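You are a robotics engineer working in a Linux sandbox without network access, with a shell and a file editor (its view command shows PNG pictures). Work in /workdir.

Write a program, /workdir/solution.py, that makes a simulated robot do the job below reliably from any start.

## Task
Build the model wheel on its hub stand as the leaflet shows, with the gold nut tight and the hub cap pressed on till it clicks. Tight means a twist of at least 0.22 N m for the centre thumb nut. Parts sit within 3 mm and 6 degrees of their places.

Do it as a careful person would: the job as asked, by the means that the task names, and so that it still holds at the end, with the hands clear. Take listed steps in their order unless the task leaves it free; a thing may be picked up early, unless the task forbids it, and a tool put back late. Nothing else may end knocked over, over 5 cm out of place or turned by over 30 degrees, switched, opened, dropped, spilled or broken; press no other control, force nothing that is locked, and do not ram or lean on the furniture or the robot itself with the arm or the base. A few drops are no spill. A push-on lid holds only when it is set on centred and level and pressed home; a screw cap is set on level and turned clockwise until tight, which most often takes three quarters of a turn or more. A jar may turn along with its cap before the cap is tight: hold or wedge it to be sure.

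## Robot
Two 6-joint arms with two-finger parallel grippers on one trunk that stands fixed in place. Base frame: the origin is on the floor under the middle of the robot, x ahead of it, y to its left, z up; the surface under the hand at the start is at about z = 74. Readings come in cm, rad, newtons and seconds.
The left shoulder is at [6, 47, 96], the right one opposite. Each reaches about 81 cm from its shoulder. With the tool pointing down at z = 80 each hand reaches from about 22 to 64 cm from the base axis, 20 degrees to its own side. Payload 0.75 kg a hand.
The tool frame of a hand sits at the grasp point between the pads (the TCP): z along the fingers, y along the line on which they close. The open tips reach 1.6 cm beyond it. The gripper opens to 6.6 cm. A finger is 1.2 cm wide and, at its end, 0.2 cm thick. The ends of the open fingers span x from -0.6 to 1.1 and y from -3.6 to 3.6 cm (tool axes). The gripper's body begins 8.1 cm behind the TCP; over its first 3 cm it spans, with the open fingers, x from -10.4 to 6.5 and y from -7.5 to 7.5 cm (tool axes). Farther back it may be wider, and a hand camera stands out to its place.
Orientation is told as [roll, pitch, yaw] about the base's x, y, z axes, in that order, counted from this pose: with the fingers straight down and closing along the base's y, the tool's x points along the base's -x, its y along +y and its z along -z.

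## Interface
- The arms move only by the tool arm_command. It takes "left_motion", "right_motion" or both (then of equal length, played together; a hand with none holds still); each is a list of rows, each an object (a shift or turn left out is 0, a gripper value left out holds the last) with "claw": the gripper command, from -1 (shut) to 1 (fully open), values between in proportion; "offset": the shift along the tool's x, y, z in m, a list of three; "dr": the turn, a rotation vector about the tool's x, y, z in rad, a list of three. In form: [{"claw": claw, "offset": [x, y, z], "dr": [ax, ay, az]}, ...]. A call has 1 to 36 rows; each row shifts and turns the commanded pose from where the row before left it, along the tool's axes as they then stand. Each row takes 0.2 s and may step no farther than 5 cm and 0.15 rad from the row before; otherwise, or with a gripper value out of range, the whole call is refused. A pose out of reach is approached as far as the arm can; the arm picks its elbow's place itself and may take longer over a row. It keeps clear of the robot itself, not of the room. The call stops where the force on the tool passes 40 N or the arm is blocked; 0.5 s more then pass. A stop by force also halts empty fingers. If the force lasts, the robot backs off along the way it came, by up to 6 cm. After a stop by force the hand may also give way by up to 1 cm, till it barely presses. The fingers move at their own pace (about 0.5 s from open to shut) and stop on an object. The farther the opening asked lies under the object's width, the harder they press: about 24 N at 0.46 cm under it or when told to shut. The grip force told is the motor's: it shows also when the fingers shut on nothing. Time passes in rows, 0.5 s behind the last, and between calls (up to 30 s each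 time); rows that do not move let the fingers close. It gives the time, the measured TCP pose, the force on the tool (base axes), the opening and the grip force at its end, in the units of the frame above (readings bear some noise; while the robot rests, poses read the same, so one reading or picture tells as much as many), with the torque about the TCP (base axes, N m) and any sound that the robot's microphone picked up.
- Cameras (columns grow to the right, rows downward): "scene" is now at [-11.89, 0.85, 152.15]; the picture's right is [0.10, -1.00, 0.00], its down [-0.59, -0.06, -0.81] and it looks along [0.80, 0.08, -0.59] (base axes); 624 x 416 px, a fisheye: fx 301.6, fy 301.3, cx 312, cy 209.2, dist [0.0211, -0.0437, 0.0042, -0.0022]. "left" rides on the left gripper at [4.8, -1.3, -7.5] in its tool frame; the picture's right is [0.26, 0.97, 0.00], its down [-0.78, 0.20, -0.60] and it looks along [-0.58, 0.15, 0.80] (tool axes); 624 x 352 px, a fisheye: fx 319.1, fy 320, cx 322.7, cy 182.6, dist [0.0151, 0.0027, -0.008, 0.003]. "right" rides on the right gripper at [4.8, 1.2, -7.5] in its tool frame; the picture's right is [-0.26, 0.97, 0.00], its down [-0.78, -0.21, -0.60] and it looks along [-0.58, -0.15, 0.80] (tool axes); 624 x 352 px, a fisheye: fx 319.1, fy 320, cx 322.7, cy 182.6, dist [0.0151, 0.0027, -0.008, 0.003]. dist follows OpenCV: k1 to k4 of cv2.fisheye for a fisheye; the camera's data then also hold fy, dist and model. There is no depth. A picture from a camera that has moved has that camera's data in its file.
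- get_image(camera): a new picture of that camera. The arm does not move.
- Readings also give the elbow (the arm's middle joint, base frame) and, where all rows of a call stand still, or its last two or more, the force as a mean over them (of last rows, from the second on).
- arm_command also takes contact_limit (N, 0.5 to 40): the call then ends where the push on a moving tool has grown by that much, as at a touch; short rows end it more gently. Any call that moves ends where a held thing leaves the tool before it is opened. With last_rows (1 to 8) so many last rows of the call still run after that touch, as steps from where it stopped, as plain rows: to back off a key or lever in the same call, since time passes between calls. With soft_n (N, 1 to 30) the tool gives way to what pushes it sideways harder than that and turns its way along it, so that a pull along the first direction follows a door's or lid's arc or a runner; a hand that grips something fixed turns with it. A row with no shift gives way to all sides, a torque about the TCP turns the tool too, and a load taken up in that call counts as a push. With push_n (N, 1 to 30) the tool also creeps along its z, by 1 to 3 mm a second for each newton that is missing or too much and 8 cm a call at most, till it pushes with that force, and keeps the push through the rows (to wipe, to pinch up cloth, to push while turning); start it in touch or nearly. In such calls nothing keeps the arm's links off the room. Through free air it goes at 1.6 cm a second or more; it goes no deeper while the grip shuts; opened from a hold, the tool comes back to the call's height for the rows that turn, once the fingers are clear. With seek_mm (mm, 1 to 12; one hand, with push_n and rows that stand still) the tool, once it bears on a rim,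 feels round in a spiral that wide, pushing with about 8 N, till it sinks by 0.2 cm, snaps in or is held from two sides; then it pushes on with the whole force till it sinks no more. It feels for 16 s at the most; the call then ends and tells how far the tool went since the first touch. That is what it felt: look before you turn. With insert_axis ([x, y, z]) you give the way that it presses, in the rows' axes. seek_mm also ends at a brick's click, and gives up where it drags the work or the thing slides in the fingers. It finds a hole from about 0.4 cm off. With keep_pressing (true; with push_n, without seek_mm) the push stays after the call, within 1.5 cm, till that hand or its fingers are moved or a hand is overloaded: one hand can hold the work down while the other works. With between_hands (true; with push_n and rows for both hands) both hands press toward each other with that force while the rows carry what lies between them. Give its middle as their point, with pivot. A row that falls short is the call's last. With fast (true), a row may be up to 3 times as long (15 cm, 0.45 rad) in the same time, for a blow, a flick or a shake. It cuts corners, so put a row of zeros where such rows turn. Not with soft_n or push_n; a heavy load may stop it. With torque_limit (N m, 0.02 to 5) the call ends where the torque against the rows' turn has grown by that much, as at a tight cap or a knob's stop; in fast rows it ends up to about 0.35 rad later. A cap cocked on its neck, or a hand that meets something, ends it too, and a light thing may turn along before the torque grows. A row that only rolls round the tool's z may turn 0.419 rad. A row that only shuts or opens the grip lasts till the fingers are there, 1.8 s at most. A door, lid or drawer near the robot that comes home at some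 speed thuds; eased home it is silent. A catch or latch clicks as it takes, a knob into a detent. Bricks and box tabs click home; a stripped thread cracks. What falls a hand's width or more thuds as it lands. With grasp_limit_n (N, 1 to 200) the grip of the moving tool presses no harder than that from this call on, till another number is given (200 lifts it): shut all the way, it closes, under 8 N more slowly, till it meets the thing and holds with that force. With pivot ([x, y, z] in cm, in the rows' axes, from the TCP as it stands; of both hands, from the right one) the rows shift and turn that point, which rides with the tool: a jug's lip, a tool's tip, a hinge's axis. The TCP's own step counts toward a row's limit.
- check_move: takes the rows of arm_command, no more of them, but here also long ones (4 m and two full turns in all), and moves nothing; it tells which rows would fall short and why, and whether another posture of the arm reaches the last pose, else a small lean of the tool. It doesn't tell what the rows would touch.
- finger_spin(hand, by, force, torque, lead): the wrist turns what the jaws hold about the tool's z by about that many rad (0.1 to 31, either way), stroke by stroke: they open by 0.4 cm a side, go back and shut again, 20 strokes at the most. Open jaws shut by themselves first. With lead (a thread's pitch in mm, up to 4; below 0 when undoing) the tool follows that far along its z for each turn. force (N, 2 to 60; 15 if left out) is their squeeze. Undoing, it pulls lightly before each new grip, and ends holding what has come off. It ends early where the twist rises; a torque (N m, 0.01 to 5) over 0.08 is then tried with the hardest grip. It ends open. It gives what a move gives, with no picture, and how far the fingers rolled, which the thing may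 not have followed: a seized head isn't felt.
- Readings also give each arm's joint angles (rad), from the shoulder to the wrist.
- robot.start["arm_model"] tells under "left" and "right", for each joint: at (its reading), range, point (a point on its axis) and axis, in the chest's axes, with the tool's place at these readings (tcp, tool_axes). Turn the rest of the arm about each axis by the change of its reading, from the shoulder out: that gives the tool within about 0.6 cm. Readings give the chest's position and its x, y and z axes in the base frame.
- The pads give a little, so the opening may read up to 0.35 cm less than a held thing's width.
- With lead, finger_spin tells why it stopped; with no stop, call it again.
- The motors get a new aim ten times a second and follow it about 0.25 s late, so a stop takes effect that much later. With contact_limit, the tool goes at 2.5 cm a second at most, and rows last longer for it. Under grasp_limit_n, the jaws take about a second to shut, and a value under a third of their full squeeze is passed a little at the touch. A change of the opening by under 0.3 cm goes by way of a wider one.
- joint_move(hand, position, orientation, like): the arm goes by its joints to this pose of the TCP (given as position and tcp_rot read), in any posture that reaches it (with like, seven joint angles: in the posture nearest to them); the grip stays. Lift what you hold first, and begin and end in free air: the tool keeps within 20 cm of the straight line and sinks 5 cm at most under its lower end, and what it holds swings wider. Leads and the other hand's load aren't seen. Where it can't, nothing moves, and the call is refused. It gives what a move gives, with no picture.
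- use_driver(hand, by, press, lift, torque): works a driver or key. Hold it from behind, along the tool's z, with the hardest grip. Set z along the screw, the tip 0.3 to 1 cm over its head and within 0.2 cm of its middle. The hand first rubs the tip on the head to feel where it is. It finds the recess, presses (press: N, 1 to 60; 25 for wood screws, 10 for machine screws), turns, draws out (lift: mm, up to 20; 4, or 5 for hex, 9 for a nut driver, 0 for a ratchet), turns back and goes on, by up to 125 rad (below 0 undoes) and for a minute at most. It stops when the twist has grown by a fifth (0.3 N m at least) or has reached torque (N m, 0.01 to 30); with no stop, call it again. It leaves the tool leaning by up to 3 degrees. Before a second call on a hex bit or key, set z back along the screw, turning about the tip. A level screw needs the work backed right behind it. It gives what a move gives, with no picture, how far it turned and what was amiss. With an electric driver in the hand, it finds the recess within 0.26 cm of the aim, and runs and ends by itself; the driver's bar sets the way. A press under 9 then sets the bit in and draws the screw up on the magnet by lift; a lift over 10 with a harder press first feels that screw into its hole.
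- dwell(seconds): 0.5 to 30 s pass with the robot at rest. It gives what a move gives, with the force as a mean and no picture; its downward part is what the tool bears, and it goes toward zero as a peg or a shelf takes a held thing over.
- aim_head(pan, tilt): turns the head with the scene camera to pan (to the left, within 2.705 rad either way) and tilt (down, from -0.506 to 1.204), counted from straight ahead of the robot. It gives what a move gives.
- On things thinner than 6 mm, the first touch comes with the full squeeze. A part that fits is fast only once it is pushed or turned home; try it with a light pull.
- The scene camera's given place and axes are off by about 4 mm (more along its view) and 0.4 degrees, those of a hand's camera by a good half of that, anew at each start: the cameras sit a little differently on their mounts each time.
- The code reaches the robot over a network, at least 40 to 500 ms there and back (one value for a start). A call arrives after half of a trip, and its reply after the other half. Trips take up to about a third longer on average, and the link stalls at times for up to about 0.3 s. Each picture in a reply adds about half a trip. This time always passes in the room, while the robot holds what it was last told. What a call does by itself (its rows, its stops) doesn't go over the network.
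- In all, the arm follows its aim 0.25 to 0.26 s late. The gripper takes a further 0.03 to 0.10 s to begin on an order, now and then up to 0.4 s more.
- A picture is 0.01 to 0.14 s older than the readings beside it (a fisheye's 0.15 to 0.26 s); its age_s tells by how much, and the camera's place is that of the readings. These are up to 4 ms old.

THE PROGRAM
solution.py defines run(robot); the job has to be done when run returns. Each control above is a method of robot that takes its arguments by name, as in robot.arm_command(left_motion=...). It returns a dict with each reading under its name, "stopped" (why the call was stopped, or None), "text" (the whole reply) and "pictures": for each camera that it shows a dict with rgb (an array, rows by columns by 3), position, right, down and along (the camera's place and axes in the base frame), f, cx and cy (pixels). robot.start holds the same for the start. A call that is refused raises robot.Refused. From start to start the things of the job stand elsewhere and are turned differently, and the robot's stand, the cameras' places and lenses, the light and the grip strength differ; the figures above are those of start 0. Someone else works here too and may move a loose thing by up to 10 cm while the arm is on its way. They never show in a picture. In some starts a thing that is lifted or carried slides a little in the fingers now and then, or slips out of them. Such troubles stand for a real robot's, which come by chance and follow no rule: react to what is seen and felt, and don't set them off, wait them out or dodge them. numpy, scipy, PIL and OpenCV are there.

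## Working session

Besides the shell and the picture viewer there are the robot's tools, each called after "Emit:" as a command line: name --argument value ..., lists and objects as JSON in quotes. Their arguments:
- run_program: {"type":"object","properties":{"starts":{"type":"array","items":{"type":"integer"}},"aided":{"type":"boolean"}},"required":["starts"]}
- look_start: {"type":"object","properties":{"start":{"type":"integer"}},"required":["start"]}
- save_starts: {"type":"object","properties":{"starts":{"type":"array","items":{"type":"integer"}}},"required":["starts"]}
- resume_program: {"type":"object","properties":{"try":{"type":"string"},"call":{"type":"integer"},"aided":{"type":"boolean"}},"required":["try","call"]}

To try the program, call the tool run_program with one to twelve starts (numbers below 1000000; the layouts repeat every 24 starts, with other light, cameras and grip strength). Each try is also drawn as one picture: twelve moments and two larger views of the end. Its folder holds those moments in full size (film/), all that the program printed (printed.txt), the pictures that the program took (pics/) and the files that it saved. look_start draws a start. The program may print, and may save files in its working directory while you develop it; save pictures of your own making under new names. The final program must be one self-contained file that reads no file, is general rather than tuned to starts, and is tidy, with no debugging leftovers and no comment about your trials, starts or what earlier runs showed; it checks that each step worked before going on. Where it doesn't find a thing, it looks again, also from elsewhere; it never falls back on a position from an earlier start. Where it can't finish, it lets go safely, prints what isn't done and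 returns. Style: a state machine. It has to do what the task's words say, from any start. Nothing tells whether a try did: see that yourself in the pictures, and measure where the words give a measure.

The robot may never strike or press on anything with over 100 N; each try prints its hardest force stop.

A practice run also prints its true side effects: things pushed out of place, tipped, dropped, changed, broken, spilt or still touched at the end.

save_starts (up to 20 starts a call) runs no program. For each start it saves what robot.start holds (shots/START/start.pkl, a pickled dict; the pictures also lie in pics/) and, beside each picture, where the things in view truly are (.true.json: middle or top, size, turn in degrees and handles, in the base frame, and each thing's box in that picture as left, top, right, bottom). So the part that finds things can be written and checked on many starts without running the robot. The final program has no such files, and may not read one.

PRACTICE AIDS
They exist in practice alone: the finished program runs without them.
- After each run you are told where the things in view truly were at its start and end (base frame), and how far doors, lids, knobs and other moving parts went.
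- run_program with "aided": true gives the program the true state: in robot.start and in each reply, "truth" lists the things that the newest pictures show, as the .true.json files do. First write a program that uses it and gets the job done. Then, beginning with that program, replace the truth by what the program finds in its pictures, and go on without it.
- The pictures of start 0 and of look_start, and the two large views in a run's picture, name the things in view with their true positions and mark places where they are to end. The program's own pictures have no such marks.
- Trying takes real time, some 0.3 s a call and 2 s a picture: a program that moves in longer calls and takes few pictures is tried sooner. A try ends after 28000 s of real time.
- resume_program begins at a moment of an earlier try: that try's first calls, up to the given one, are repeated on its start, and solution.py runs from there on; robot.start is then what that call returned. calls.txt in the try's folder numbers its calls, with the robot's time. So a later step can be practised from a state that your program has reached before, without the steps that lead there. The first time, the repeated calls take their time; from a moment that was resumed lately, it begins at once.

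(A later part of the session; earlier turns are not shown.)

Emit:
run_program --starts '[96,97,98,99,100,101,102,103,104,105,106,107]'

```text
start 96: the program ran to its end; ended at 968 s after 557 calls; force stops 0; side effects: none; picture: runs/023_start96/film.png
truly, at the start (base frame, cm): brake disc middle [52.7, 24.5, 76.0], turned -10.0 degrees; brake caliper middle [38.6, -11.4, 76.4], turned 120.0 degrees; wheel rim middle [54.9, -18.8, 77.0], turned 119.0 degrees; model tyre middle [35.1, 34.2, 76.9], turned 173.0 degrees; spacer collar middle [59.3, 6.0, 75.5], turned 145.0 degrees; spoke insert middle [50.1, -39.3, 76.2], turned -93.0 degrees; spoke insert middle [29.6, -43.0, 75.7], turned 1.0 degrees; spoke insert middle [27.2, -24.3, 75.9], turned -142.0 degrees; spoke insert middle [34.8, -42.7, 75.7], turned 16.0 degrees; spoke insert middle [39.2, -33.8, 76.2], turned -154.0 degrees; centre thumb nut middle [63.6, 18.3, 74.6], turned -162.0 degrees; hub cap middle [31.2, 15.0, 76.0], turned 19.0 degrees; hub stand middle [41.5, 0.5, 79.4], turned -90.0 degrees; wheel board middle [43.5, 0.5, 74.6], turned -90.0 degrees
truly, at the end (base frame, cm): brake disc middle [41.5, 0.7, 78.2], turned -42.0 degrees; wheel rim middle [41.6, 0.7, 78.8], turned 124.0 degrees; model tyre middle [41.6, 0.7, 79.1], turned 156.0 degrees; spacer collar middle [41.5, 0.6, 80.8], turned -15.0 degrees; spoke insert middle [36.8, 2.5, 80.4], turned 160.0 degrees; spoke insert middle [46.5, 2.2, 80.4], turned 16.0 degrees; spoke insert middle [38.4, -3.3, 80.4], turned -128.0 degrees; spoke insert middle [41.7, 5.8, 80.4], turned 88.0 degrees; spoke insert middle [44.4, -3.6, 80.4], turned -56.0 degrees; centre thumb nut middle [41.5, 0.7, 81.9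], turned 149.0 degrees; hub cap middle [41.5, 0.7, 83.5], turned 15.0 degrees
pick: the left arm stopped: out of reach
carry: the insert sits badly in the fingers
The wheel is built; the nut was tightened with 0.45 N m and the cap clicked.

start 97: the program ran to its end; ended at 903 s after 468 calls; force stops 0; side effects: none; picture: runs/023_start97/film.png
truly, at the start (base frame, cm): brake disc middle [56.5, 19.7, 76.0], turned 3.0 degrees; brake caliper middle [54.9, 7.8, 76.4], turned -85.0 degrees; wheel rim middle [50.0, -20.0, 77.0], turned -90.0 degrees; model tyre middle [35.4, 35.7, 76.9], turned -93.0 degrees; spacer collar middle [52.5, 29.0, 75.6], turned 95.0 degrees; spoke insert middle [35.6, 14.1, 76.2], turned -8.0 degrees; spoke insert middle [31.4, -25.3, 76.2], turned 82.0 degrees; spoke insert middle [31.3, -43.5, 75.0], turned 67.0 degrees; spoke insert middle [26.7, -17.8, 75.6], turned 178.0 degrees; spoke insert middle [50.6, -35.3, 76.2], turned 47.0 degrees; centre thumb nut middle [29.3, 15.5, 75.8], turned -71.0 degrees; hub cap middle [61.5, 11.6, 74.8], turned -131.0 degrees; hub stand middle [41.5, 0.5, 79.4], turned -90.0 degrees; wheel board middle [43.5, 0.5, 74.6], turned -90.0 degrees; wheel leaflet middle [76.2, -1.7, 87.3], turned -93.0 degrees
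truly, at the end (base frame, cm): brake disc middle [41.6, 0.3, 78.2], turned -28.0 degrees; wheel rim middle [41.7, 0.3, 78.8], turned -91.0 degrees; model tyre middle [41.6, 0.3, 79.1], turned -110.0 degrees; spacer collar middle [41.6, 0.3, 80.8], turned 49.0 degrees; spoke insert middle [36.9, 1.9, 80.4], turned 161.0 degrees; spoke insert middle [38.6, -3.7, 80.4], turned -127.0 degrees; spoke insert middle [46.5, 1.8, 80.4], turned 17.0 degrees; spoke insert middle [41.7, 5.4, 80.4], turned 89.0 degrees; spoke insert middle [44.6, -3.9, 80.4], turned -55.0 degrees; centre thumb nut middle [41.6, 0.3, 81.9], turned -153.0 degrees; hub cap middle [41.6, 0.3, 83.5], turned -147.0 degrees
pick: the insert doesn't lie as it did
inspect: no insert at the place where it was believed to be
The wheel is built; the nut was tightened with 0.46 N m and the cap clicked.

start 98: the program ran to its end; ended at 1132 s after 578 calls; force stops 0; side effects: none; picture: runs/023_start98/film.png
truly, at the start (base frame, cm): brake disc middle [56.4, 28.5, 76.0], turned 92.0 degrees; brake caliper middle [29.5, 14.7, 76.4], turned -22.0 degrees; wheel rim middle [50.0, -20.0, 77.0], turned -90.0 degrees; model tyre middle [39.0, 31.0, 76.9], turned -90.0 degrees; spacer collar middle [63.4, 5.0, 74.4], turned 100.0 degrees; spoke insert middle [54.2, -7.0, 76.2], turned -175.0 degrees; spoke insert middle [30.1, -0.4, 76.2], turned -173.0 degrees; spoke insert middle [50.1, -33.4, 76.2], turned 26.0 degrees; spoke insert middle [29.5, -20.9, 76.2], turned 96.0 degrees; spoke insert middle [39.8, -36.2, 76.2], turned -17.0 degrees; centre thumb nut middle [63.0, -8.7, 74.6], turned -68.0 degrees; hub cap middle [52.3, 8.1, 76.0], turned -108.0 degrees; hub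 stand middle [41.5, 0.5, 79.4], turned -90.0 degrees; wheel board middle [43.5, 0.5, 74.6], turned -90.0 degrees
truly, at the end (base frame, cm): brake disc middle [41.4, 0.6, 78.2], turned 61.0 degrees; wheel rim middle [41.4, 0.6, 78.8], turned -92.0 degrees; model tyre middle [41.5, 0.6, 79.1], turned -137.0 degrees; spacer collar middle [41.5, 0.7, 80.8], turned 159.0 degrees; spoke insert middle [44.3, -3.6, 80.4], turned -56.0 degrees; spoke insert middle [38.3, -3.4, 80.4], turned -128.0 degrees; spoke insert middle [46.4, 2.0, 80.4], turned 16.0 degrees; spoke insert middle [41.7, 5.8, 80.4], turned 88.0 degrees; spoke insert middle [36.7, 2.4, 80.4], turned 161.0 degrees; centre thumb nut middle [41.4, 0.7, 81.9], turned -53.0 degrees; hub cap middle [41.4, 0.7, 83.5], turned -52.0 degrees
fit: the caliper doesn't go home
verify: the insert isn't home
The wheel is built; the nut was tightened with 0.45 N m and the cap clicked.

start 99: the program ran to its end; ended at 840 s after 412 calls; force stops 0; side effects: none; picture: runs/023_start99/film.png
truly, at the start (base frame, cm): brake disc middle [50.4, 4.1, 76.0], turned 94.0 degrees; brake caliper middle [33.2, -10.4, 76.4], turned 41.0 degrees; wheel rim middle [62.0, -27.6, 77.0], turned -90.0 degrees; model tyre middle [45.5, 30.6, 76.9], turned 177.0 degrees; spacer collar middle [58.2, 14.0, 75.6], turned 98.0 degrees; spoke insert middle [60.7, -7.8, 76.2], turned 130.0 degrees; spoke insert middle [30.5, -24.3, 75.0], turned 179.0 degrees; spoke insert middle [30.8, -35.4, 75.0], turned -7.0 degrees; spoke insert middle [42.4, -26.6, 76.2], turned -83.0 degrees; spoke insert middle [46.4, -39.1, 76.2], turned 75.0 degrees; centre thumb nut middle [62.0, 5.3, 75.8], turned -25.0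 degrees; hub cap middle [52.8, -49.6, 76.0], turned 91.0 degrees; hub stand middle [46.5, -9.5, 79.4], turned -90.0 degrees; wheel board middle [48.5, -9.5, 74.6], turned -90.0 degrees
truly, at the end (base frame, cm): brake disc middle [46.5, -9.3, 78.2], turned 40.0 degrees; brake caliper middle [42.1, -11.6, 77.6], turned -153.0 degrees; wheel rim middle [46.4, -9.3, 78.8], turned -27.0 degrees; model tyre middle [46.4, -9.3, 79.1], turned -117.0 degrees; spacer collar middle [46.4, -9.4, 80.8], turned 100.0 degrees; spoke insert middle [37.1, 2.8, 76.2], turned -149.0 degrees; spoke insert middle [30.5, -24.3, 75.0], turned 179.0 degrees; spoke insert middle [30.8, -35.4, 75.0], turned -7.0 degrees; spoke insert middle [43.5, -13.3, 80.8], turned -124.0 degrees; spoke insert middle [46.4, -39.1, 76.2], turned 75.0 degrees; centre thumb nut middle [46.4, -9.3, 81.9], turned -70.0 degrees; hub cap middle [52.8, -49.6, 76.0], turned 91.0 degrees
pick: the tyre doesn't lie as it did
fit: the insert doesn't go home
recover: no place to put the insert down
recover: no place to put the insert down
recover: no place to put the insert down
recover: no place to put the insert down
recover: no place to put the insert down
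recover: no place to put the insert down
recover: no place to put the insert down
recover: no place to put the insert down
recover: no place to put the insert down
recover: no place to put the insert down
recover: no place to put the insert down
Not done: insert, insert, insert, insert, insert, cap

start 100: the program ran to its end; ended at 1019 s after 522 calls; force stops 0; side effects: none; picture: runs/023_start100/film.png
truly, at the start (base frame, cm): brake disc middle [61.8, 19.0, 76.0], turned 123.0 degrees; brake caliper middle [37.9, 10.9, 76.4], turned 69.0 degrees; wheel rim middle [55.0, -25.0, 77.0], turned -90.0 degrees; model tyre middle [43.3, 30.0, 76.9], turned 81.0 degrees; spacer collar middle [63.4, 8.6, 75.6], turned -41.0 degrees; spoke insert middle [30.5, -17.1, 75.0], turned -21.0 degrees; spoke insert middle [34.4, -25.8, 76.2], turned 105.0 degrees; spoke insert middle [32.3, -34.4, 76.0], turned -32.0 degrees; spoke insert middle [37.5, -44.7, 76.2], turned 86.0 degrees; spoke insert middle [41.6, -17.6, 76.2], turned 74.0 degrees; centre thumb nut middle [53.3, 7.4, 75.8], turned 155.0 degrees; hub cap middle [63.1, -7.7, 76.0], turned -139.0 degrees; hub stand middle [46.5, -4.5, 79.4], turned -90.0 degrees; wheel board middle [48.5, -4.5, 74.6], turned -90.0 degrees
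truly, at the end (base frame, cm): brake disc middle [46.6, -4.5, 78.2], turned 93.0 degrees; brake caliper middle [42.6, -7.3, 77.6], turned -144.0 degrees; wheel rim middle [46.6, -4.4, 78.8], turned -90.0 degrees; model tyre middle [46.6, -4.5, 79.1], turned 124.0 degrees; spacer collar middle [46.6, -4.5, 80.8], turned -67.0 degrees; spoke insert middle [43.6, -8.5, 80.4], turned -126.0 degrees; spoke insert middle [49.7, -8.6, 80.4], turned -55.0 degrees; spoke insert middle [51.5, -2.8, 80.4], turned 18.0 degrees; spoke insert middle [46.7, 0.7, 80.4], turned 89.0 degrees; spoke insert middle [41.7, -2.8, 80.4], turned 162.0 degrees; centre thumb nut middle [46.6, -4.4, 81.9], turned 163.0 degrees; hub cap middle [46.6, -4.4, 83.5], turned -173.0 degrees
The wheel is built; the nut was tightened with 0.47 N m and the cap clicked.

start 101: the program ran to its end; ended at 1029 s after 546 calls; force stops 0; side effects: none; picture: runs/023_start101/film.png
truly, at the start (base frame, cm): brake disc middle [54.7, 21.0, 76.0], turned -6.0 degrees; brake caliper middle [31.2, 11.9, 76.4], turned 97.0 degrees; wheel rim middle [51.4, -19.3, 77.0], turned 75.0 degrees; model tyre middle [36.1, 39.5, 76.9], turned -12.0 degrees; spacer collar middle [54.0, 0.9, 75.6], turned 85.0 degrees; spoke insert middle [33.7, -12.1, 76.2], turned 37.0 degrees; spoke insert middle [32.8, -41.7, 75.7], turned 105.0 degrees; spoke insert middle [37.2, -22.3, 76.2], turned -146.0 degrees; spoke insert middle [26.1, -30.4, 75.0], turned 11.0 degrees; spoke insert middle [51.5, -39.3, 76.2], turned -103.0 degrees; centre thumb nut middle [64.2, 7.3, 74.6], turned -45.0 degrees; hub cap middle [39.2, -31.6, 76.0], turned -49.0 degrees; hub stand middle [41.5, 0.5, 79.4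], turned -90.0 degrees; wheel board middle [43.5, 0.5, 74.6], turned -90.0 degrees
truly, at the end (base frame, cm): brake disc middle [41.8, 0.1, 78.2], turned -36.0 degrees; wheel rim middle [41.8, 0.1, 78.8], turned 126.0 degrees; model tyre middle [41.8, 0.2, 79.1], turned -71.0 degrees; spacer collar middle [41.8, 0.1, 80.8], turned 100.0 degrees; spoke insert middle [36.9, 1.7, 80.4], turned 162.0 degrees; spoke insert middle [46.7, 1.6, 80.4], turned 18.0 degrees; spoke insert middle [38.8, -4.0, 80.4], turned -126.0 degrees; spoke insert middle [41.8, 5.2, 80.4], turned 90.0 degrees; spoke insert middle [44.9, -4.0, 80.4], turned -54.0 degrees; centre thumb nut middle [41.7, 0.1, 81.9], turned -154.0 degrees; hub cap middle [41.7, 0.1, 83.5], turned -80.0 degrees
carry: the nut sits badly in the fingers
The wheel is built; the nut was tightened with 0.52 N m and the cap clicked.

start 102: the program ran to its end; ended at 1106 s after 643 calls; force stops 0; side effects: none; picture: runs/023_start102/film.png
truly, at the start (base frame, cm): brake disc middle [68.9, 18.0, 76.0], turned 28.0 degrees; brake caliper middle [39.4, -2.5, 76.4], turned -1.0 degrees; wheel rim middle [57.8, -25.4, 77.0], turned 2.0 degrees; model tyre middle [45.8, 31.7, 76.9], turned -157.0 degrees; spacer collar middle [35.6, 14.1, 74.4], turned -45.0 degrees; spoke insert middle [42.3, -21.2, 76.2], turned -100.0 degrees; spoke insert middle [34.8, -19.7, 75.0], turned -173.0 degrees; spoke insert middle [37.5, -9.6, 76.1], turned 95.0 degrees; spoke insert middle [47.0, -44.8, 75.0], turned 149.0 degrees; spoke insert middle [57.2, -42.6, 75.7], turned 37.0 degrees; centre thumb nut middle [70.9, -18.5, 74.6], turned 90.0 degrees; hub cap middle [38.4, -26.6, 76.0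], turned 176.0 degrees; hub stand middle [51.5, 0.5, 79.4], turned -90.0 degrees; wheel board middle [53.5, 0.5, 74.6], turned -90.0 degrees
truly, at the end (base frame, cm): brake disc middle [51.7, 0.4, 78.2], turned 59.0 degrees; wheel rim middle [51.7, 0.4, 78.8], turned 53.0 degrees; model tyre middle [51.7, 0.4, 79.1], turned -127.0 degrees; spacer collar middle [51.7, 0.4, 80.8], turned -107.0 degrees; spoke insert middle [54.7, -3.7, 80.4], turned -54.0 degrees; spoke insert middle [48.6, -3.6, 80.4], turned -127.0 degrees; spoke insert middle [46.9, 2.0, 80.4], turned 161.0 degrees; spoke insert middle [56.5, 1.9, 80.4], turned 17.0 degrees; spoke insert middle [51.8, 5.5, 80.4], turned 90.0 degrees; centre thumb nut middle [51.6, 0.4, 81.9], turned 73.0 degrees; hub cap middle [51.6, 0.4, 83.5], turned 32.0 degrees
pick: the insert doesn't lie as it did
The wheel is built; the nut was tightened with 0.44 N m and the cap clicked.

start 103: the program ran to its end; ended at 1372 s after 629 calls; force stops 0; side effects: none; picture: runs/023_start103/film.png
truly, at the start (base frame, cm): brake disc middle [61.6, 19.5, 76.0], turned 79.0 degrees; brake caliper middle [52.3, 11.1, 76.4], turned 114.0 degrees; wheel rim middle [54.3, -17.1, 77.0], turned -177.0 degrees; model tyre middle [40.1, 31.5, 76.9], turned -14.0 degrees; spacer collar middle [58.4, 29.0, 75.6], turned -48.0 degrees; spoke insert middle [59.3, -3.7, 76.2], turned -77.0 degrees; spoke insert middle [39.4, -28.4, 76.2], turned 77.0 degrees; spoke insert middle [30.9, -13.7, 75.0], turned 159.0 degrees; spoke insert middle [31.8, -38.9, 75.6], turned 176.0 degrees; spoke insert middle [61.3, -30.1, 76.2], turned -79.0 degrees; centre thumb nut middle [30.2, 6.2, 74.6], turned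 20.0 degrees; hub cap middle [35.8, -3.6, 76.0], turned -38.0 degrees; hub stand middle [46.5, 0.5, 79.4], turned -90.0 degrees; wheel board middle [48.5, 0.5, 74.6], turned -90.0 degrees
truly, at the end (base frame, cm): brake disc middle [46.6, 0.5, 78.2], turned 64.0 degrees; wheel rim middle [46.6, 0.6, 78.8], turned -163.0 degrees; model tyre middle [46.7, 0.6, 79.1], turned 0.0 degrees; spacer collar middle [46.5, 0.6, 80.8], turned -79.0 degrees; spoke insert middle [43.6, -3.4, 80.4], turned -127.0 degrees; spoke insert middle [51.5, 2.2, 80.4], turned 17.0 degrees; spoke insert middle [46.7, 5.7, 80.4], turned 90.0 degrees; spoke insert middle [49.6, -3.6, 80.4], turned -54.0 degrees; spoke insert middle [41.7, 2.2, 80.4], turned 161.0 degrees; centre thumb nut middle [46.6, 0.6, 81.9], turned -22.0 degrees; hub cap middle [46.6, 0.6, 83.5], turned -83.0 degrees
pick: the disc doesn't lie as it did
inspect: no disc at the place where it was believed to be
carry: the right arm stopped: stopped in row 11 (right hand): the held thing left the tool; the commanded pose is now the measured one
carry: the insert sits badly in the fingers
verify: the insert isn't home
The wheel is built; the nut was tightened with 0.53 N m and the cap clicked.

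start 104: the program ran to its end; ended at 912 s after 484 calls; force stops 0; side effects: none; picture: runs/023_start104/film.png
truly, at the start (base frame, cm): brake disc middle [52.0, 19.0, 76.0], turned -90.0 degrees; brake caliper middle [54.3, -7.2, 76.4], turned -131.0 degrees; wheel rim middle [53.5, -19.5, 77.0], turned -166.0 degrees; model tyre middle [39.0, 31.0, 76.9], turned -90.0 degrees; spacer collar middle [37.8, -14.2, 75.6], turned -137.0 degrees; spoke insert middle [55.3, -35.0, 76.2], turned -129.0 degrees; spoke insert middle [40.0, -24.2, 76.2], turned -30.0 degrees; spoke insert middle [32.6, -32.4, 76.2], turned -157.0 degrees; spoke insert middle [35.7, -43.4, 75.0], turned -77.0 degrees; spoke insert middle [42.3, -36.1, 76.2], turned 62.0 degrees; centre thumb nut middle [31.0, -16.1, 75.8], turned 81.0 degrees; hub cap middle [51.3, 26.8, 76.0], turned -149.0 degrees; hub stand middle [41.5, 0.5, 79.4], turned -90.0 degrees; wheel board middle [43.5, 0.5, 74.6], turned -90.0 degrees
truly, at the end (base frame, cm): brake disc middle [41.6, 0.6, 78.2], turned -106.0 degrees; wheel rim middle [41.6, 0.6, 78.8], turned -163.0 degrees; model tyre middle [41.6, 0.6, 79.1], turned -109.0 degrees; spacer collar middle [41.6, 0.6, 80.8], turned -124.0 degrees; spoke insert middle [41.7, 5.7, 80.4], turned 89.0 degrees; spoke insert middle [36.7, 2.2, 80.4], turned 161.0 degrees; spoke insert middle [38.6, -3.4, 80.4], turned -127.0 degrees; spoke insert middle [46.5, 2.1, 80.4], turned 17.0 degrees; spoke insert middle [44.6, -3.5, 80.4], turned -55.0 degrees; centre thumb nut middle [41.6, 0.6, 81.9], turned -19.0 degrees; hub cap middle [41.6, 0.6, 83.5], turned -162.0 degrees
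The wheel is built; the nut was tightened with 0.50 N m and the cap clicked.

start 105: the program ran to its end; ended at 1072 s after 512 calls; force stops 0; side effects: none; picture: runs/023_start105/film.png
truly, at the start (base frame, cm): brake disc middle [64.8, 11.7, 75.8], turned -88.0 degrees; brake caliper middle [61.6, -10.1, 76.4], turned -58.0 degrees; wheel rim middle [61.8, -26.1, 77.0], turned -2.0 degrees; model tyre middle [48.7, 34.6, 76.9], turned 146.0 degrees; spacer collar middle [33.1, 8.3, 75.6], turned -108.0 degrees; spoke insert middle [44.0, -18.6, 76.2], turned -64.0 degrees; spoke insert middle [40.9, -42.5, 76.2], turned -179.0 degrees; spoke insert middle [32.0, -32.5, 76.0], turned -114.0 degrees; spoke insert middle [29.8, -21.2, 75.0], turned -169.0 degrees; spoke insert middle [55.0, -44.5, 76.2], turned 12.0 degrees; centre thumb nut middle [31.3, -5.2, 75.2], turned -19.0 degrees; hub cap middle [28.9, 0.9, 74.8], turned -173.0 degrees; hub stand middle [46.5, -4.5, 79.4], turned -90.0 degrees; wheel board middle [48.5, -4.5, 74.6], turned -90.0 degrees
truly, at the end (base frame, cm): brake disc middle [46.1, -4.9, 78.2], turned -147.0 degrees; brake caliper middle [42.0, -7.7, 77.6], turned -144.0 degrees; wheel rim middle [46.0, -4.9, 78.8], turned 54.0 degrees; model tyre middle [46.0, -4.8, 79.1], turned 158.0 degrees; spacer collar middle [46.0, -4.9, 80.8], turned -125.0 degrees; spoke insert middle [43.0, -8.9, 80.4], turned -126.0 degrees; spoke insert middle [41.2, -3.2, 80.4], turned 162.0 degrees; spoke insert middle [46.1, 0.3, 80.4], turned 90.0 degrees; spoke insert middle [50.9, -3.3, 80.4], turned 18.0 degrees; spoke insert middle [49.1, -9.0, 80.4], turned -54.0 degrees; centre thumb nut middle [46.1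, -4.9, 81.9], turned -137.0 degrees; hub cap middle [46.1, -4.9, 83.5], turned -95.0 degrees
The wheel is built; the nut was tightened with 0.51 N m and the cap clicked.

start 106: the program ran to its end; ended at 870 s after 487 calls; force stops 0; side effects: none; picture: runs/023_start106/film.png
truly, at the start (base frame, cm): brake disc middle [50.5, 11.9, 76.0], turned -125.0 degrees; brake caliper middle [30.9, 14.6, 74.8], turned -7.0 degrees; wheel rim middle [61.4, -21.5, 77.0], turned -180.0 degrees; model tyre middle [48.4, 32.6, 76.9], turned 149.0 degrees; spacer collar middle [63.6, 9.0, 75.6], turned -27.0 degrees; spoke insert middle [30.0, -14.8, 75.0], turned -176.0 degrees; spoke insert middle [33.7, 0.7, 76.2], turned -34.0 degrees; spoke insert middle [60.3, -39.4, 76.2], turned 29.0 degrees; spoke insert middle [37.2, -49.9, 75.0], turned 29.0 degrees; spoke insert middle [42.7, -35.7, 76.2], turned -171.0 degrees; centre thumb nut middle [35.3, -23.5, 75.8], turned 28.0 degrees; hub cap middle [44.5, -18.3, 76.0], turned -62.0 degrees; hub stand middle [46.5, -4.5, 79.4], turned -90.0 degrees; wheel board middle [48.5, -4.5, 74.6], turned -90.0 degrees
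truly, at the end (base frame, cm): brake disc middle [46.4, -4.6, 78.2], turned -96.0 degrees; brake caliper middle [42.5, -7.5, 77.6], turned -144.0 degrees; wheel rim middle [46.4, -4.6, 78.8], turned -163.0 degrees; model tyre middle [46.4, -4.6, 79.1], turned 178.0 degrees; spacer collar middle [46.4, -4.6, 80.8], turned -11.0 degrees; spoke insert middle [41.6, -2.9, 80.4], turned 161.0 degrees; spoke insert middle [43.4, -8.7, 80.4], turned -127.0 degrees; spoke insert middle [51.3, -3.1, 80.4], turned 16.0 degrees; spoke insert middle [46.5, 0.4, 80.4], turned 89.0 degrees; spoke insert middle [49.4, -8.8, 80.4], turned -55.0 degrees; centre thumb nut middle [46.4, -4.6, 81.9], turned 72.0 degrees; hub cap middle [46.4, -4.6, 83.5], turned -61.0 degrees
The wheel is built; the nut was tightened with 0.53 N m and the cap clicked.

start 107: the program ran to its end; ended at 481 s after 219 calls; force stops 3, the hardest at 40 N; side effects: none; picture: runs/023_start107/film.png
truly, at the start (base frame, cm): brake disc middle [60.0, 10.3, 76.0], turned 21.0 degrees; brake caliper middle [35.8, 13.5, 76.4], turned -122.0 degrees; wheel rim middle [49.2, -23.2, 77.0], turned 176.0 degrees; model tyre middle [45.4, 34.9, 76.9], turned 161.0 degrees; spacer collar middle [59.7, -7.6, 75.6], turned 42.0 degrees; spoke insert middle [36.0, -18.8, 76.2], turned 50.0 degrees; spoke insert middle [31.6, -26.6, 75.9], turned -71.0 degrees; spoke insert middle [34.1, -9.3, 76.2], turned 167.0 degrees; spoke insert middle [52.3, -48.4, 75.0], turned -90.0 degrees; spoke insert middle [62.5, -30.8, 76.2], turned -37.0 degrees; centre thumb nut middle [46.3, 20.0, 75.8], turned 81.0 degrees; hub cap middle [67.5, -21.3, 74.8], turned -92.0 degrees; hub stand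 middle [46.5, -4.5, 79.4], turned -90.0 degrees; wheel board middle [48.5, -4.5, 74.6], turned -90.0 degrees
truly, at the end (base frame, cm): brake disc middle [46.9, -5.0, 77.5], turned -114.0 degrees; brake caliper middle [35.8, 13.5, 76.4], turned -123.0 degrees; wheel rim middle [49.2, -23.2, 77.0], turned 176.0 degrees; model tyre middle [45.4, 34.9, 76.9], turned 161.0 degrees; spacer collar middle [59.7, -7.6, 75.6], turned 42.0 degrees; spoke insert middle [36.1, -18.8, 76.2], turned 50.0 degrees; spoke insert middle [31.5, -26.6, 75.8], turned -70.0 degrees; spoke insert middle [34.1, -9.3, 76.2], turned 167.0 degrees; spoke insert middle [52.3, -48.4, 75.0], turned -90.0 degrees; spoke insert middle [62.5, -30.8, 76.2], turned -37.0 degrees; centre thumb nut middle [46.3, 20.0, 75.8], turned 81.0 degrees; hub cap middle [67.5, -21.3, 74.8], turned -92.0 degrees
carry: the left arm stopped: stopped in row 5 (left hand): the force on the tool passed its limit at 40 N (the readings are from after the stop); the commanded pose is now the measured one
carry: the left arm stopped: stopped in row 5 (left hand): the force on the tool passed its limit at 40 N (the readings are from after the stop); the commanded pose is now the measured one
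carry: the left arm stopped: stopped in row 5 (left hand): the force on the tool passed its limit at 40 N (the readings are from after the stop); the commanded pose is now the measured one
fit: the left arm can't reach there
fit: the left arm can't reach there
carry: the disc sits badly in the fingers
verify: the disc isn't home
verify: the disc isn't home
verify: the disc isn't home
Not done: disc, caliper, rim, tyre, spacer, nut, insert, insert, insert, insert, insert, cap
```

View /workdir/runs/023_start107/film.png

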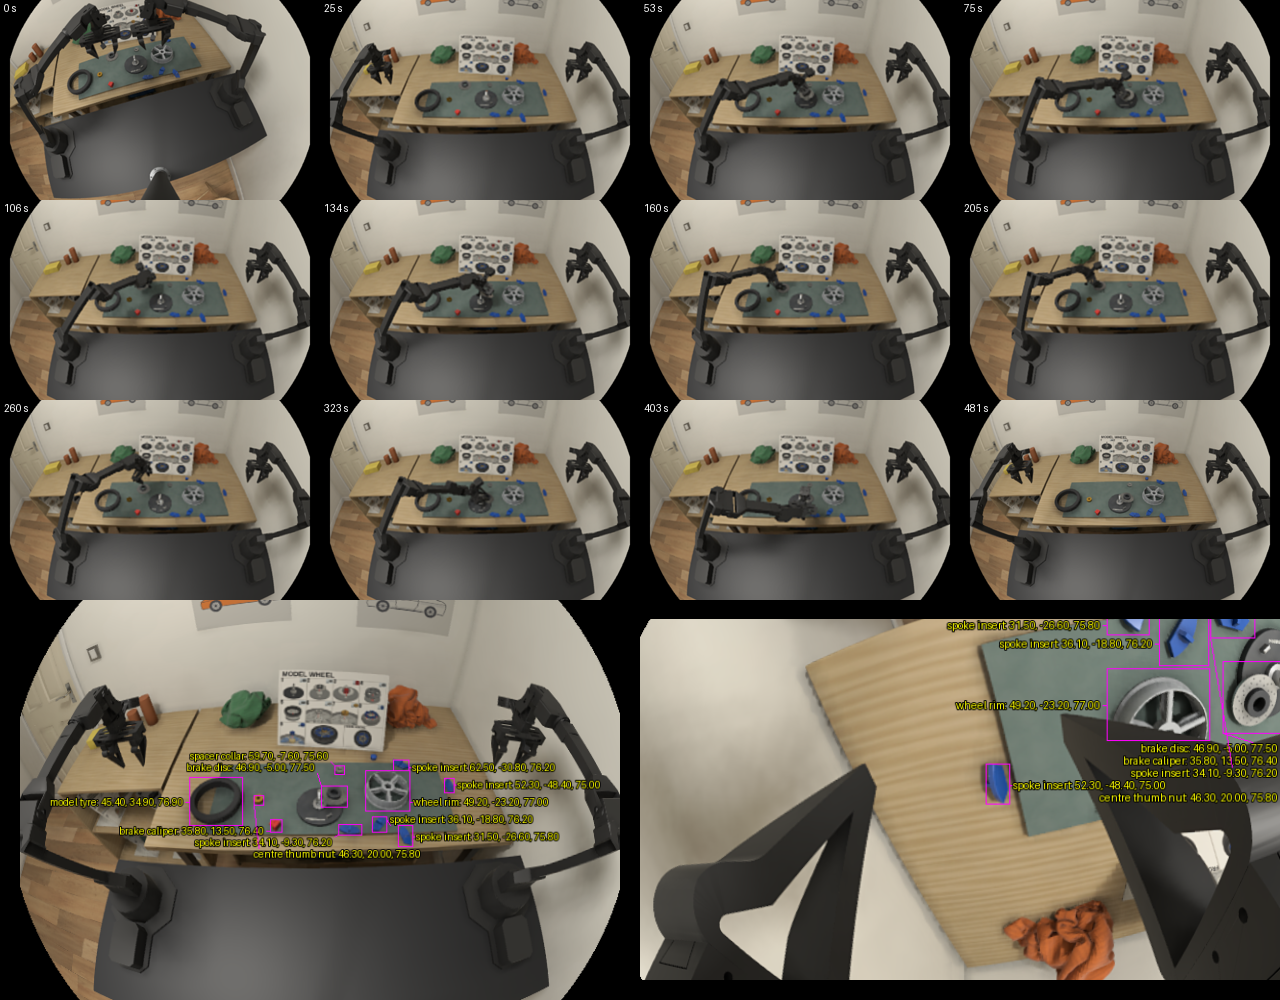

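```bash
cd /workdir; ls runs/023_start107 runs/023_start107/pics | head -30; cat runs/023_start107/printed.txt | cut -c1-200 | head -20; head -60 runs/023_start107/calls.txt | tr '\n' ';'; cat replay2.py | head -50
```

```text
runs/023_start107:
calls.txt
film
film.png
pics
printed.txt
solution.py

runs/023_start107/pics:
000_left.json
000_left.png
000_right.json
000_right.png
000_scene.json
000_scene.png
005_scene.json
005_scene.png
008_right.json
008_right.png
010_right.json
010_right.png
014_left.json
014_left.png
017_left.json
017_left.png
025_left.json
025_left.png
027_left.json
027_left.png
035_left.json
carry: the left arm stopped: stopped in row 5 (left hand): the force on the tool passed its limit at 40 N (the readings are from after the stop); the commanded pose is now the measured one
carry: the left arm stopped: stopped in row 5 (left hand): the force on the tool passed its limit at 40 N (the readings are from after the stop); the commanded pose is now the measured one
carry: the left arm stopped: stopped in row 5 (left hand): the force on the tool passed its limit at 40 N (the readings are from after the stop); the commanded pose is now the measured one
fit: the left arm can't reach there
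fit: the left arm can't reach there
carry: the disc sits badly in the fingers
verify: the disc isn't home
verify: the disc isn't home
verify: the disc isn't home
Not done: disc, caliper, rim, tyre, spacer, nut, insert, insert, insert, insert, insert, cap
1 3.6 s arm_command;2 6.9 s arm_command;3 8.5 s aim_head;4 8.9 s get_image;5 15.9 s arm_command;6 16.4 s get_image;7 19.6 s arm_command;8 20.0 s get_image;9 25.3 s arm_command;10 29.3 s arm_command;11 29.7 s get_image;12 33.1 s arm_command;13 33.5 s get_image;14 35.7 s arm_command;15 37.6 s arm_command;16 39.6 s arm_command;17 41.4 s arm_command;18 44.9 s arm_command;19 45.3 s get_image;20 49.4 s arm_command;21 49.8 s get_image;22 52.9 s arm_command;23 54.6 s arm_command;24 56.3 s arm_command;25 58.2 s arm_command;26 60.4 s arm_command;27 60.8 s get_image;28 64.1 s arm_command;29 66.0 s arm_command;30 66.4 s get_image;31 69.4 s arm_command;32 71.2 s arm_command;33 72.9 s arm_command;34 75.0 s arm_command;35 77.2 s arm_command;36 83.1 s arm_command;37 83.5 s get_image;38 86.8 s arm_command;39 88.0 s arm_command;40 90.1 s arm_command;41 91.2 s arm_command;42 93.4 s arm_command;43 94.5 s arm_command;44 99.6 s arm_command;45 100.0 s get_image;46 103.0 s arm_command;47 104.7 s arm_command;48 106.0 s arm_command;49 107.3 s arm_command;50 109.5 s arm_command;51 112.1 s arm_command;52 112.5 s get_image;53 117.8 s arm_command;54 118.2 s get_image;55 120.6 s arm_command;56 122.5 s arm_command;57 124.2 s arm_command;58 126.1 s arm_command;59 129.6 s arm_command;60 130.1 s get_image;# replay2.py RUN : replays a logged run with the code that made it, keeps the model before every look
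import os,sys,importlib,pickle,copy,time
os.environ.setdefault('OPENBLAS_NUM_THREADS','1')
import numpy as np, cv2
cv2.setNumThreads(1)
run=sys.argv[1]; W=importlib.import_module('wheel'+run[:3])
def pack(w):
    d=copy.copy(w.copy().__dict__); d['bodies']={n:{k:v for k,v in b.__dict__.items() if k!='shape'} for n,b in w.bodies.items()}
    return copy.deepcopy(d)
class Rep:
    class Refused(Exception): pass
    def __init__(s,L): s.L=L; s.i=0; s.start=L[0][2]
    def __getattr__(s,n):
        def call(**kw):
            s.i+=1
            if s.i>=len(s.L) or s.L[s.i][0]!=n: raise SystemExit
            return s.L[s.i][2]
        return call
L=pickle.load(open(f'runs/{run}/log.pkl','rb')); rb=Rep(L); out=[]
class J(W.Job):
    def advance(s,st): s.st=st.__name__; return super().advance(st)
    def look(s,*a):
        out.append(dict(run=run,i=rb.i+1,state=s.st,world=pack(s.world),name=s.name,args=a,hand=s.arm.hand,built=list(s.built),plan=s.plan._asdict()))
        return super().look(*a)
W.print=lambda *a:None
t=time.time()
try: J(rb).run()
except SystemExit: pass
print(run,rb.i,len(L),len(out),'%.0f s'%(time.time()-t),flush=True); os.makedirs('bench2',exist_ok=True); pickle.dump(out,open(f'bench2/{run}.pkl','wb'))
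```

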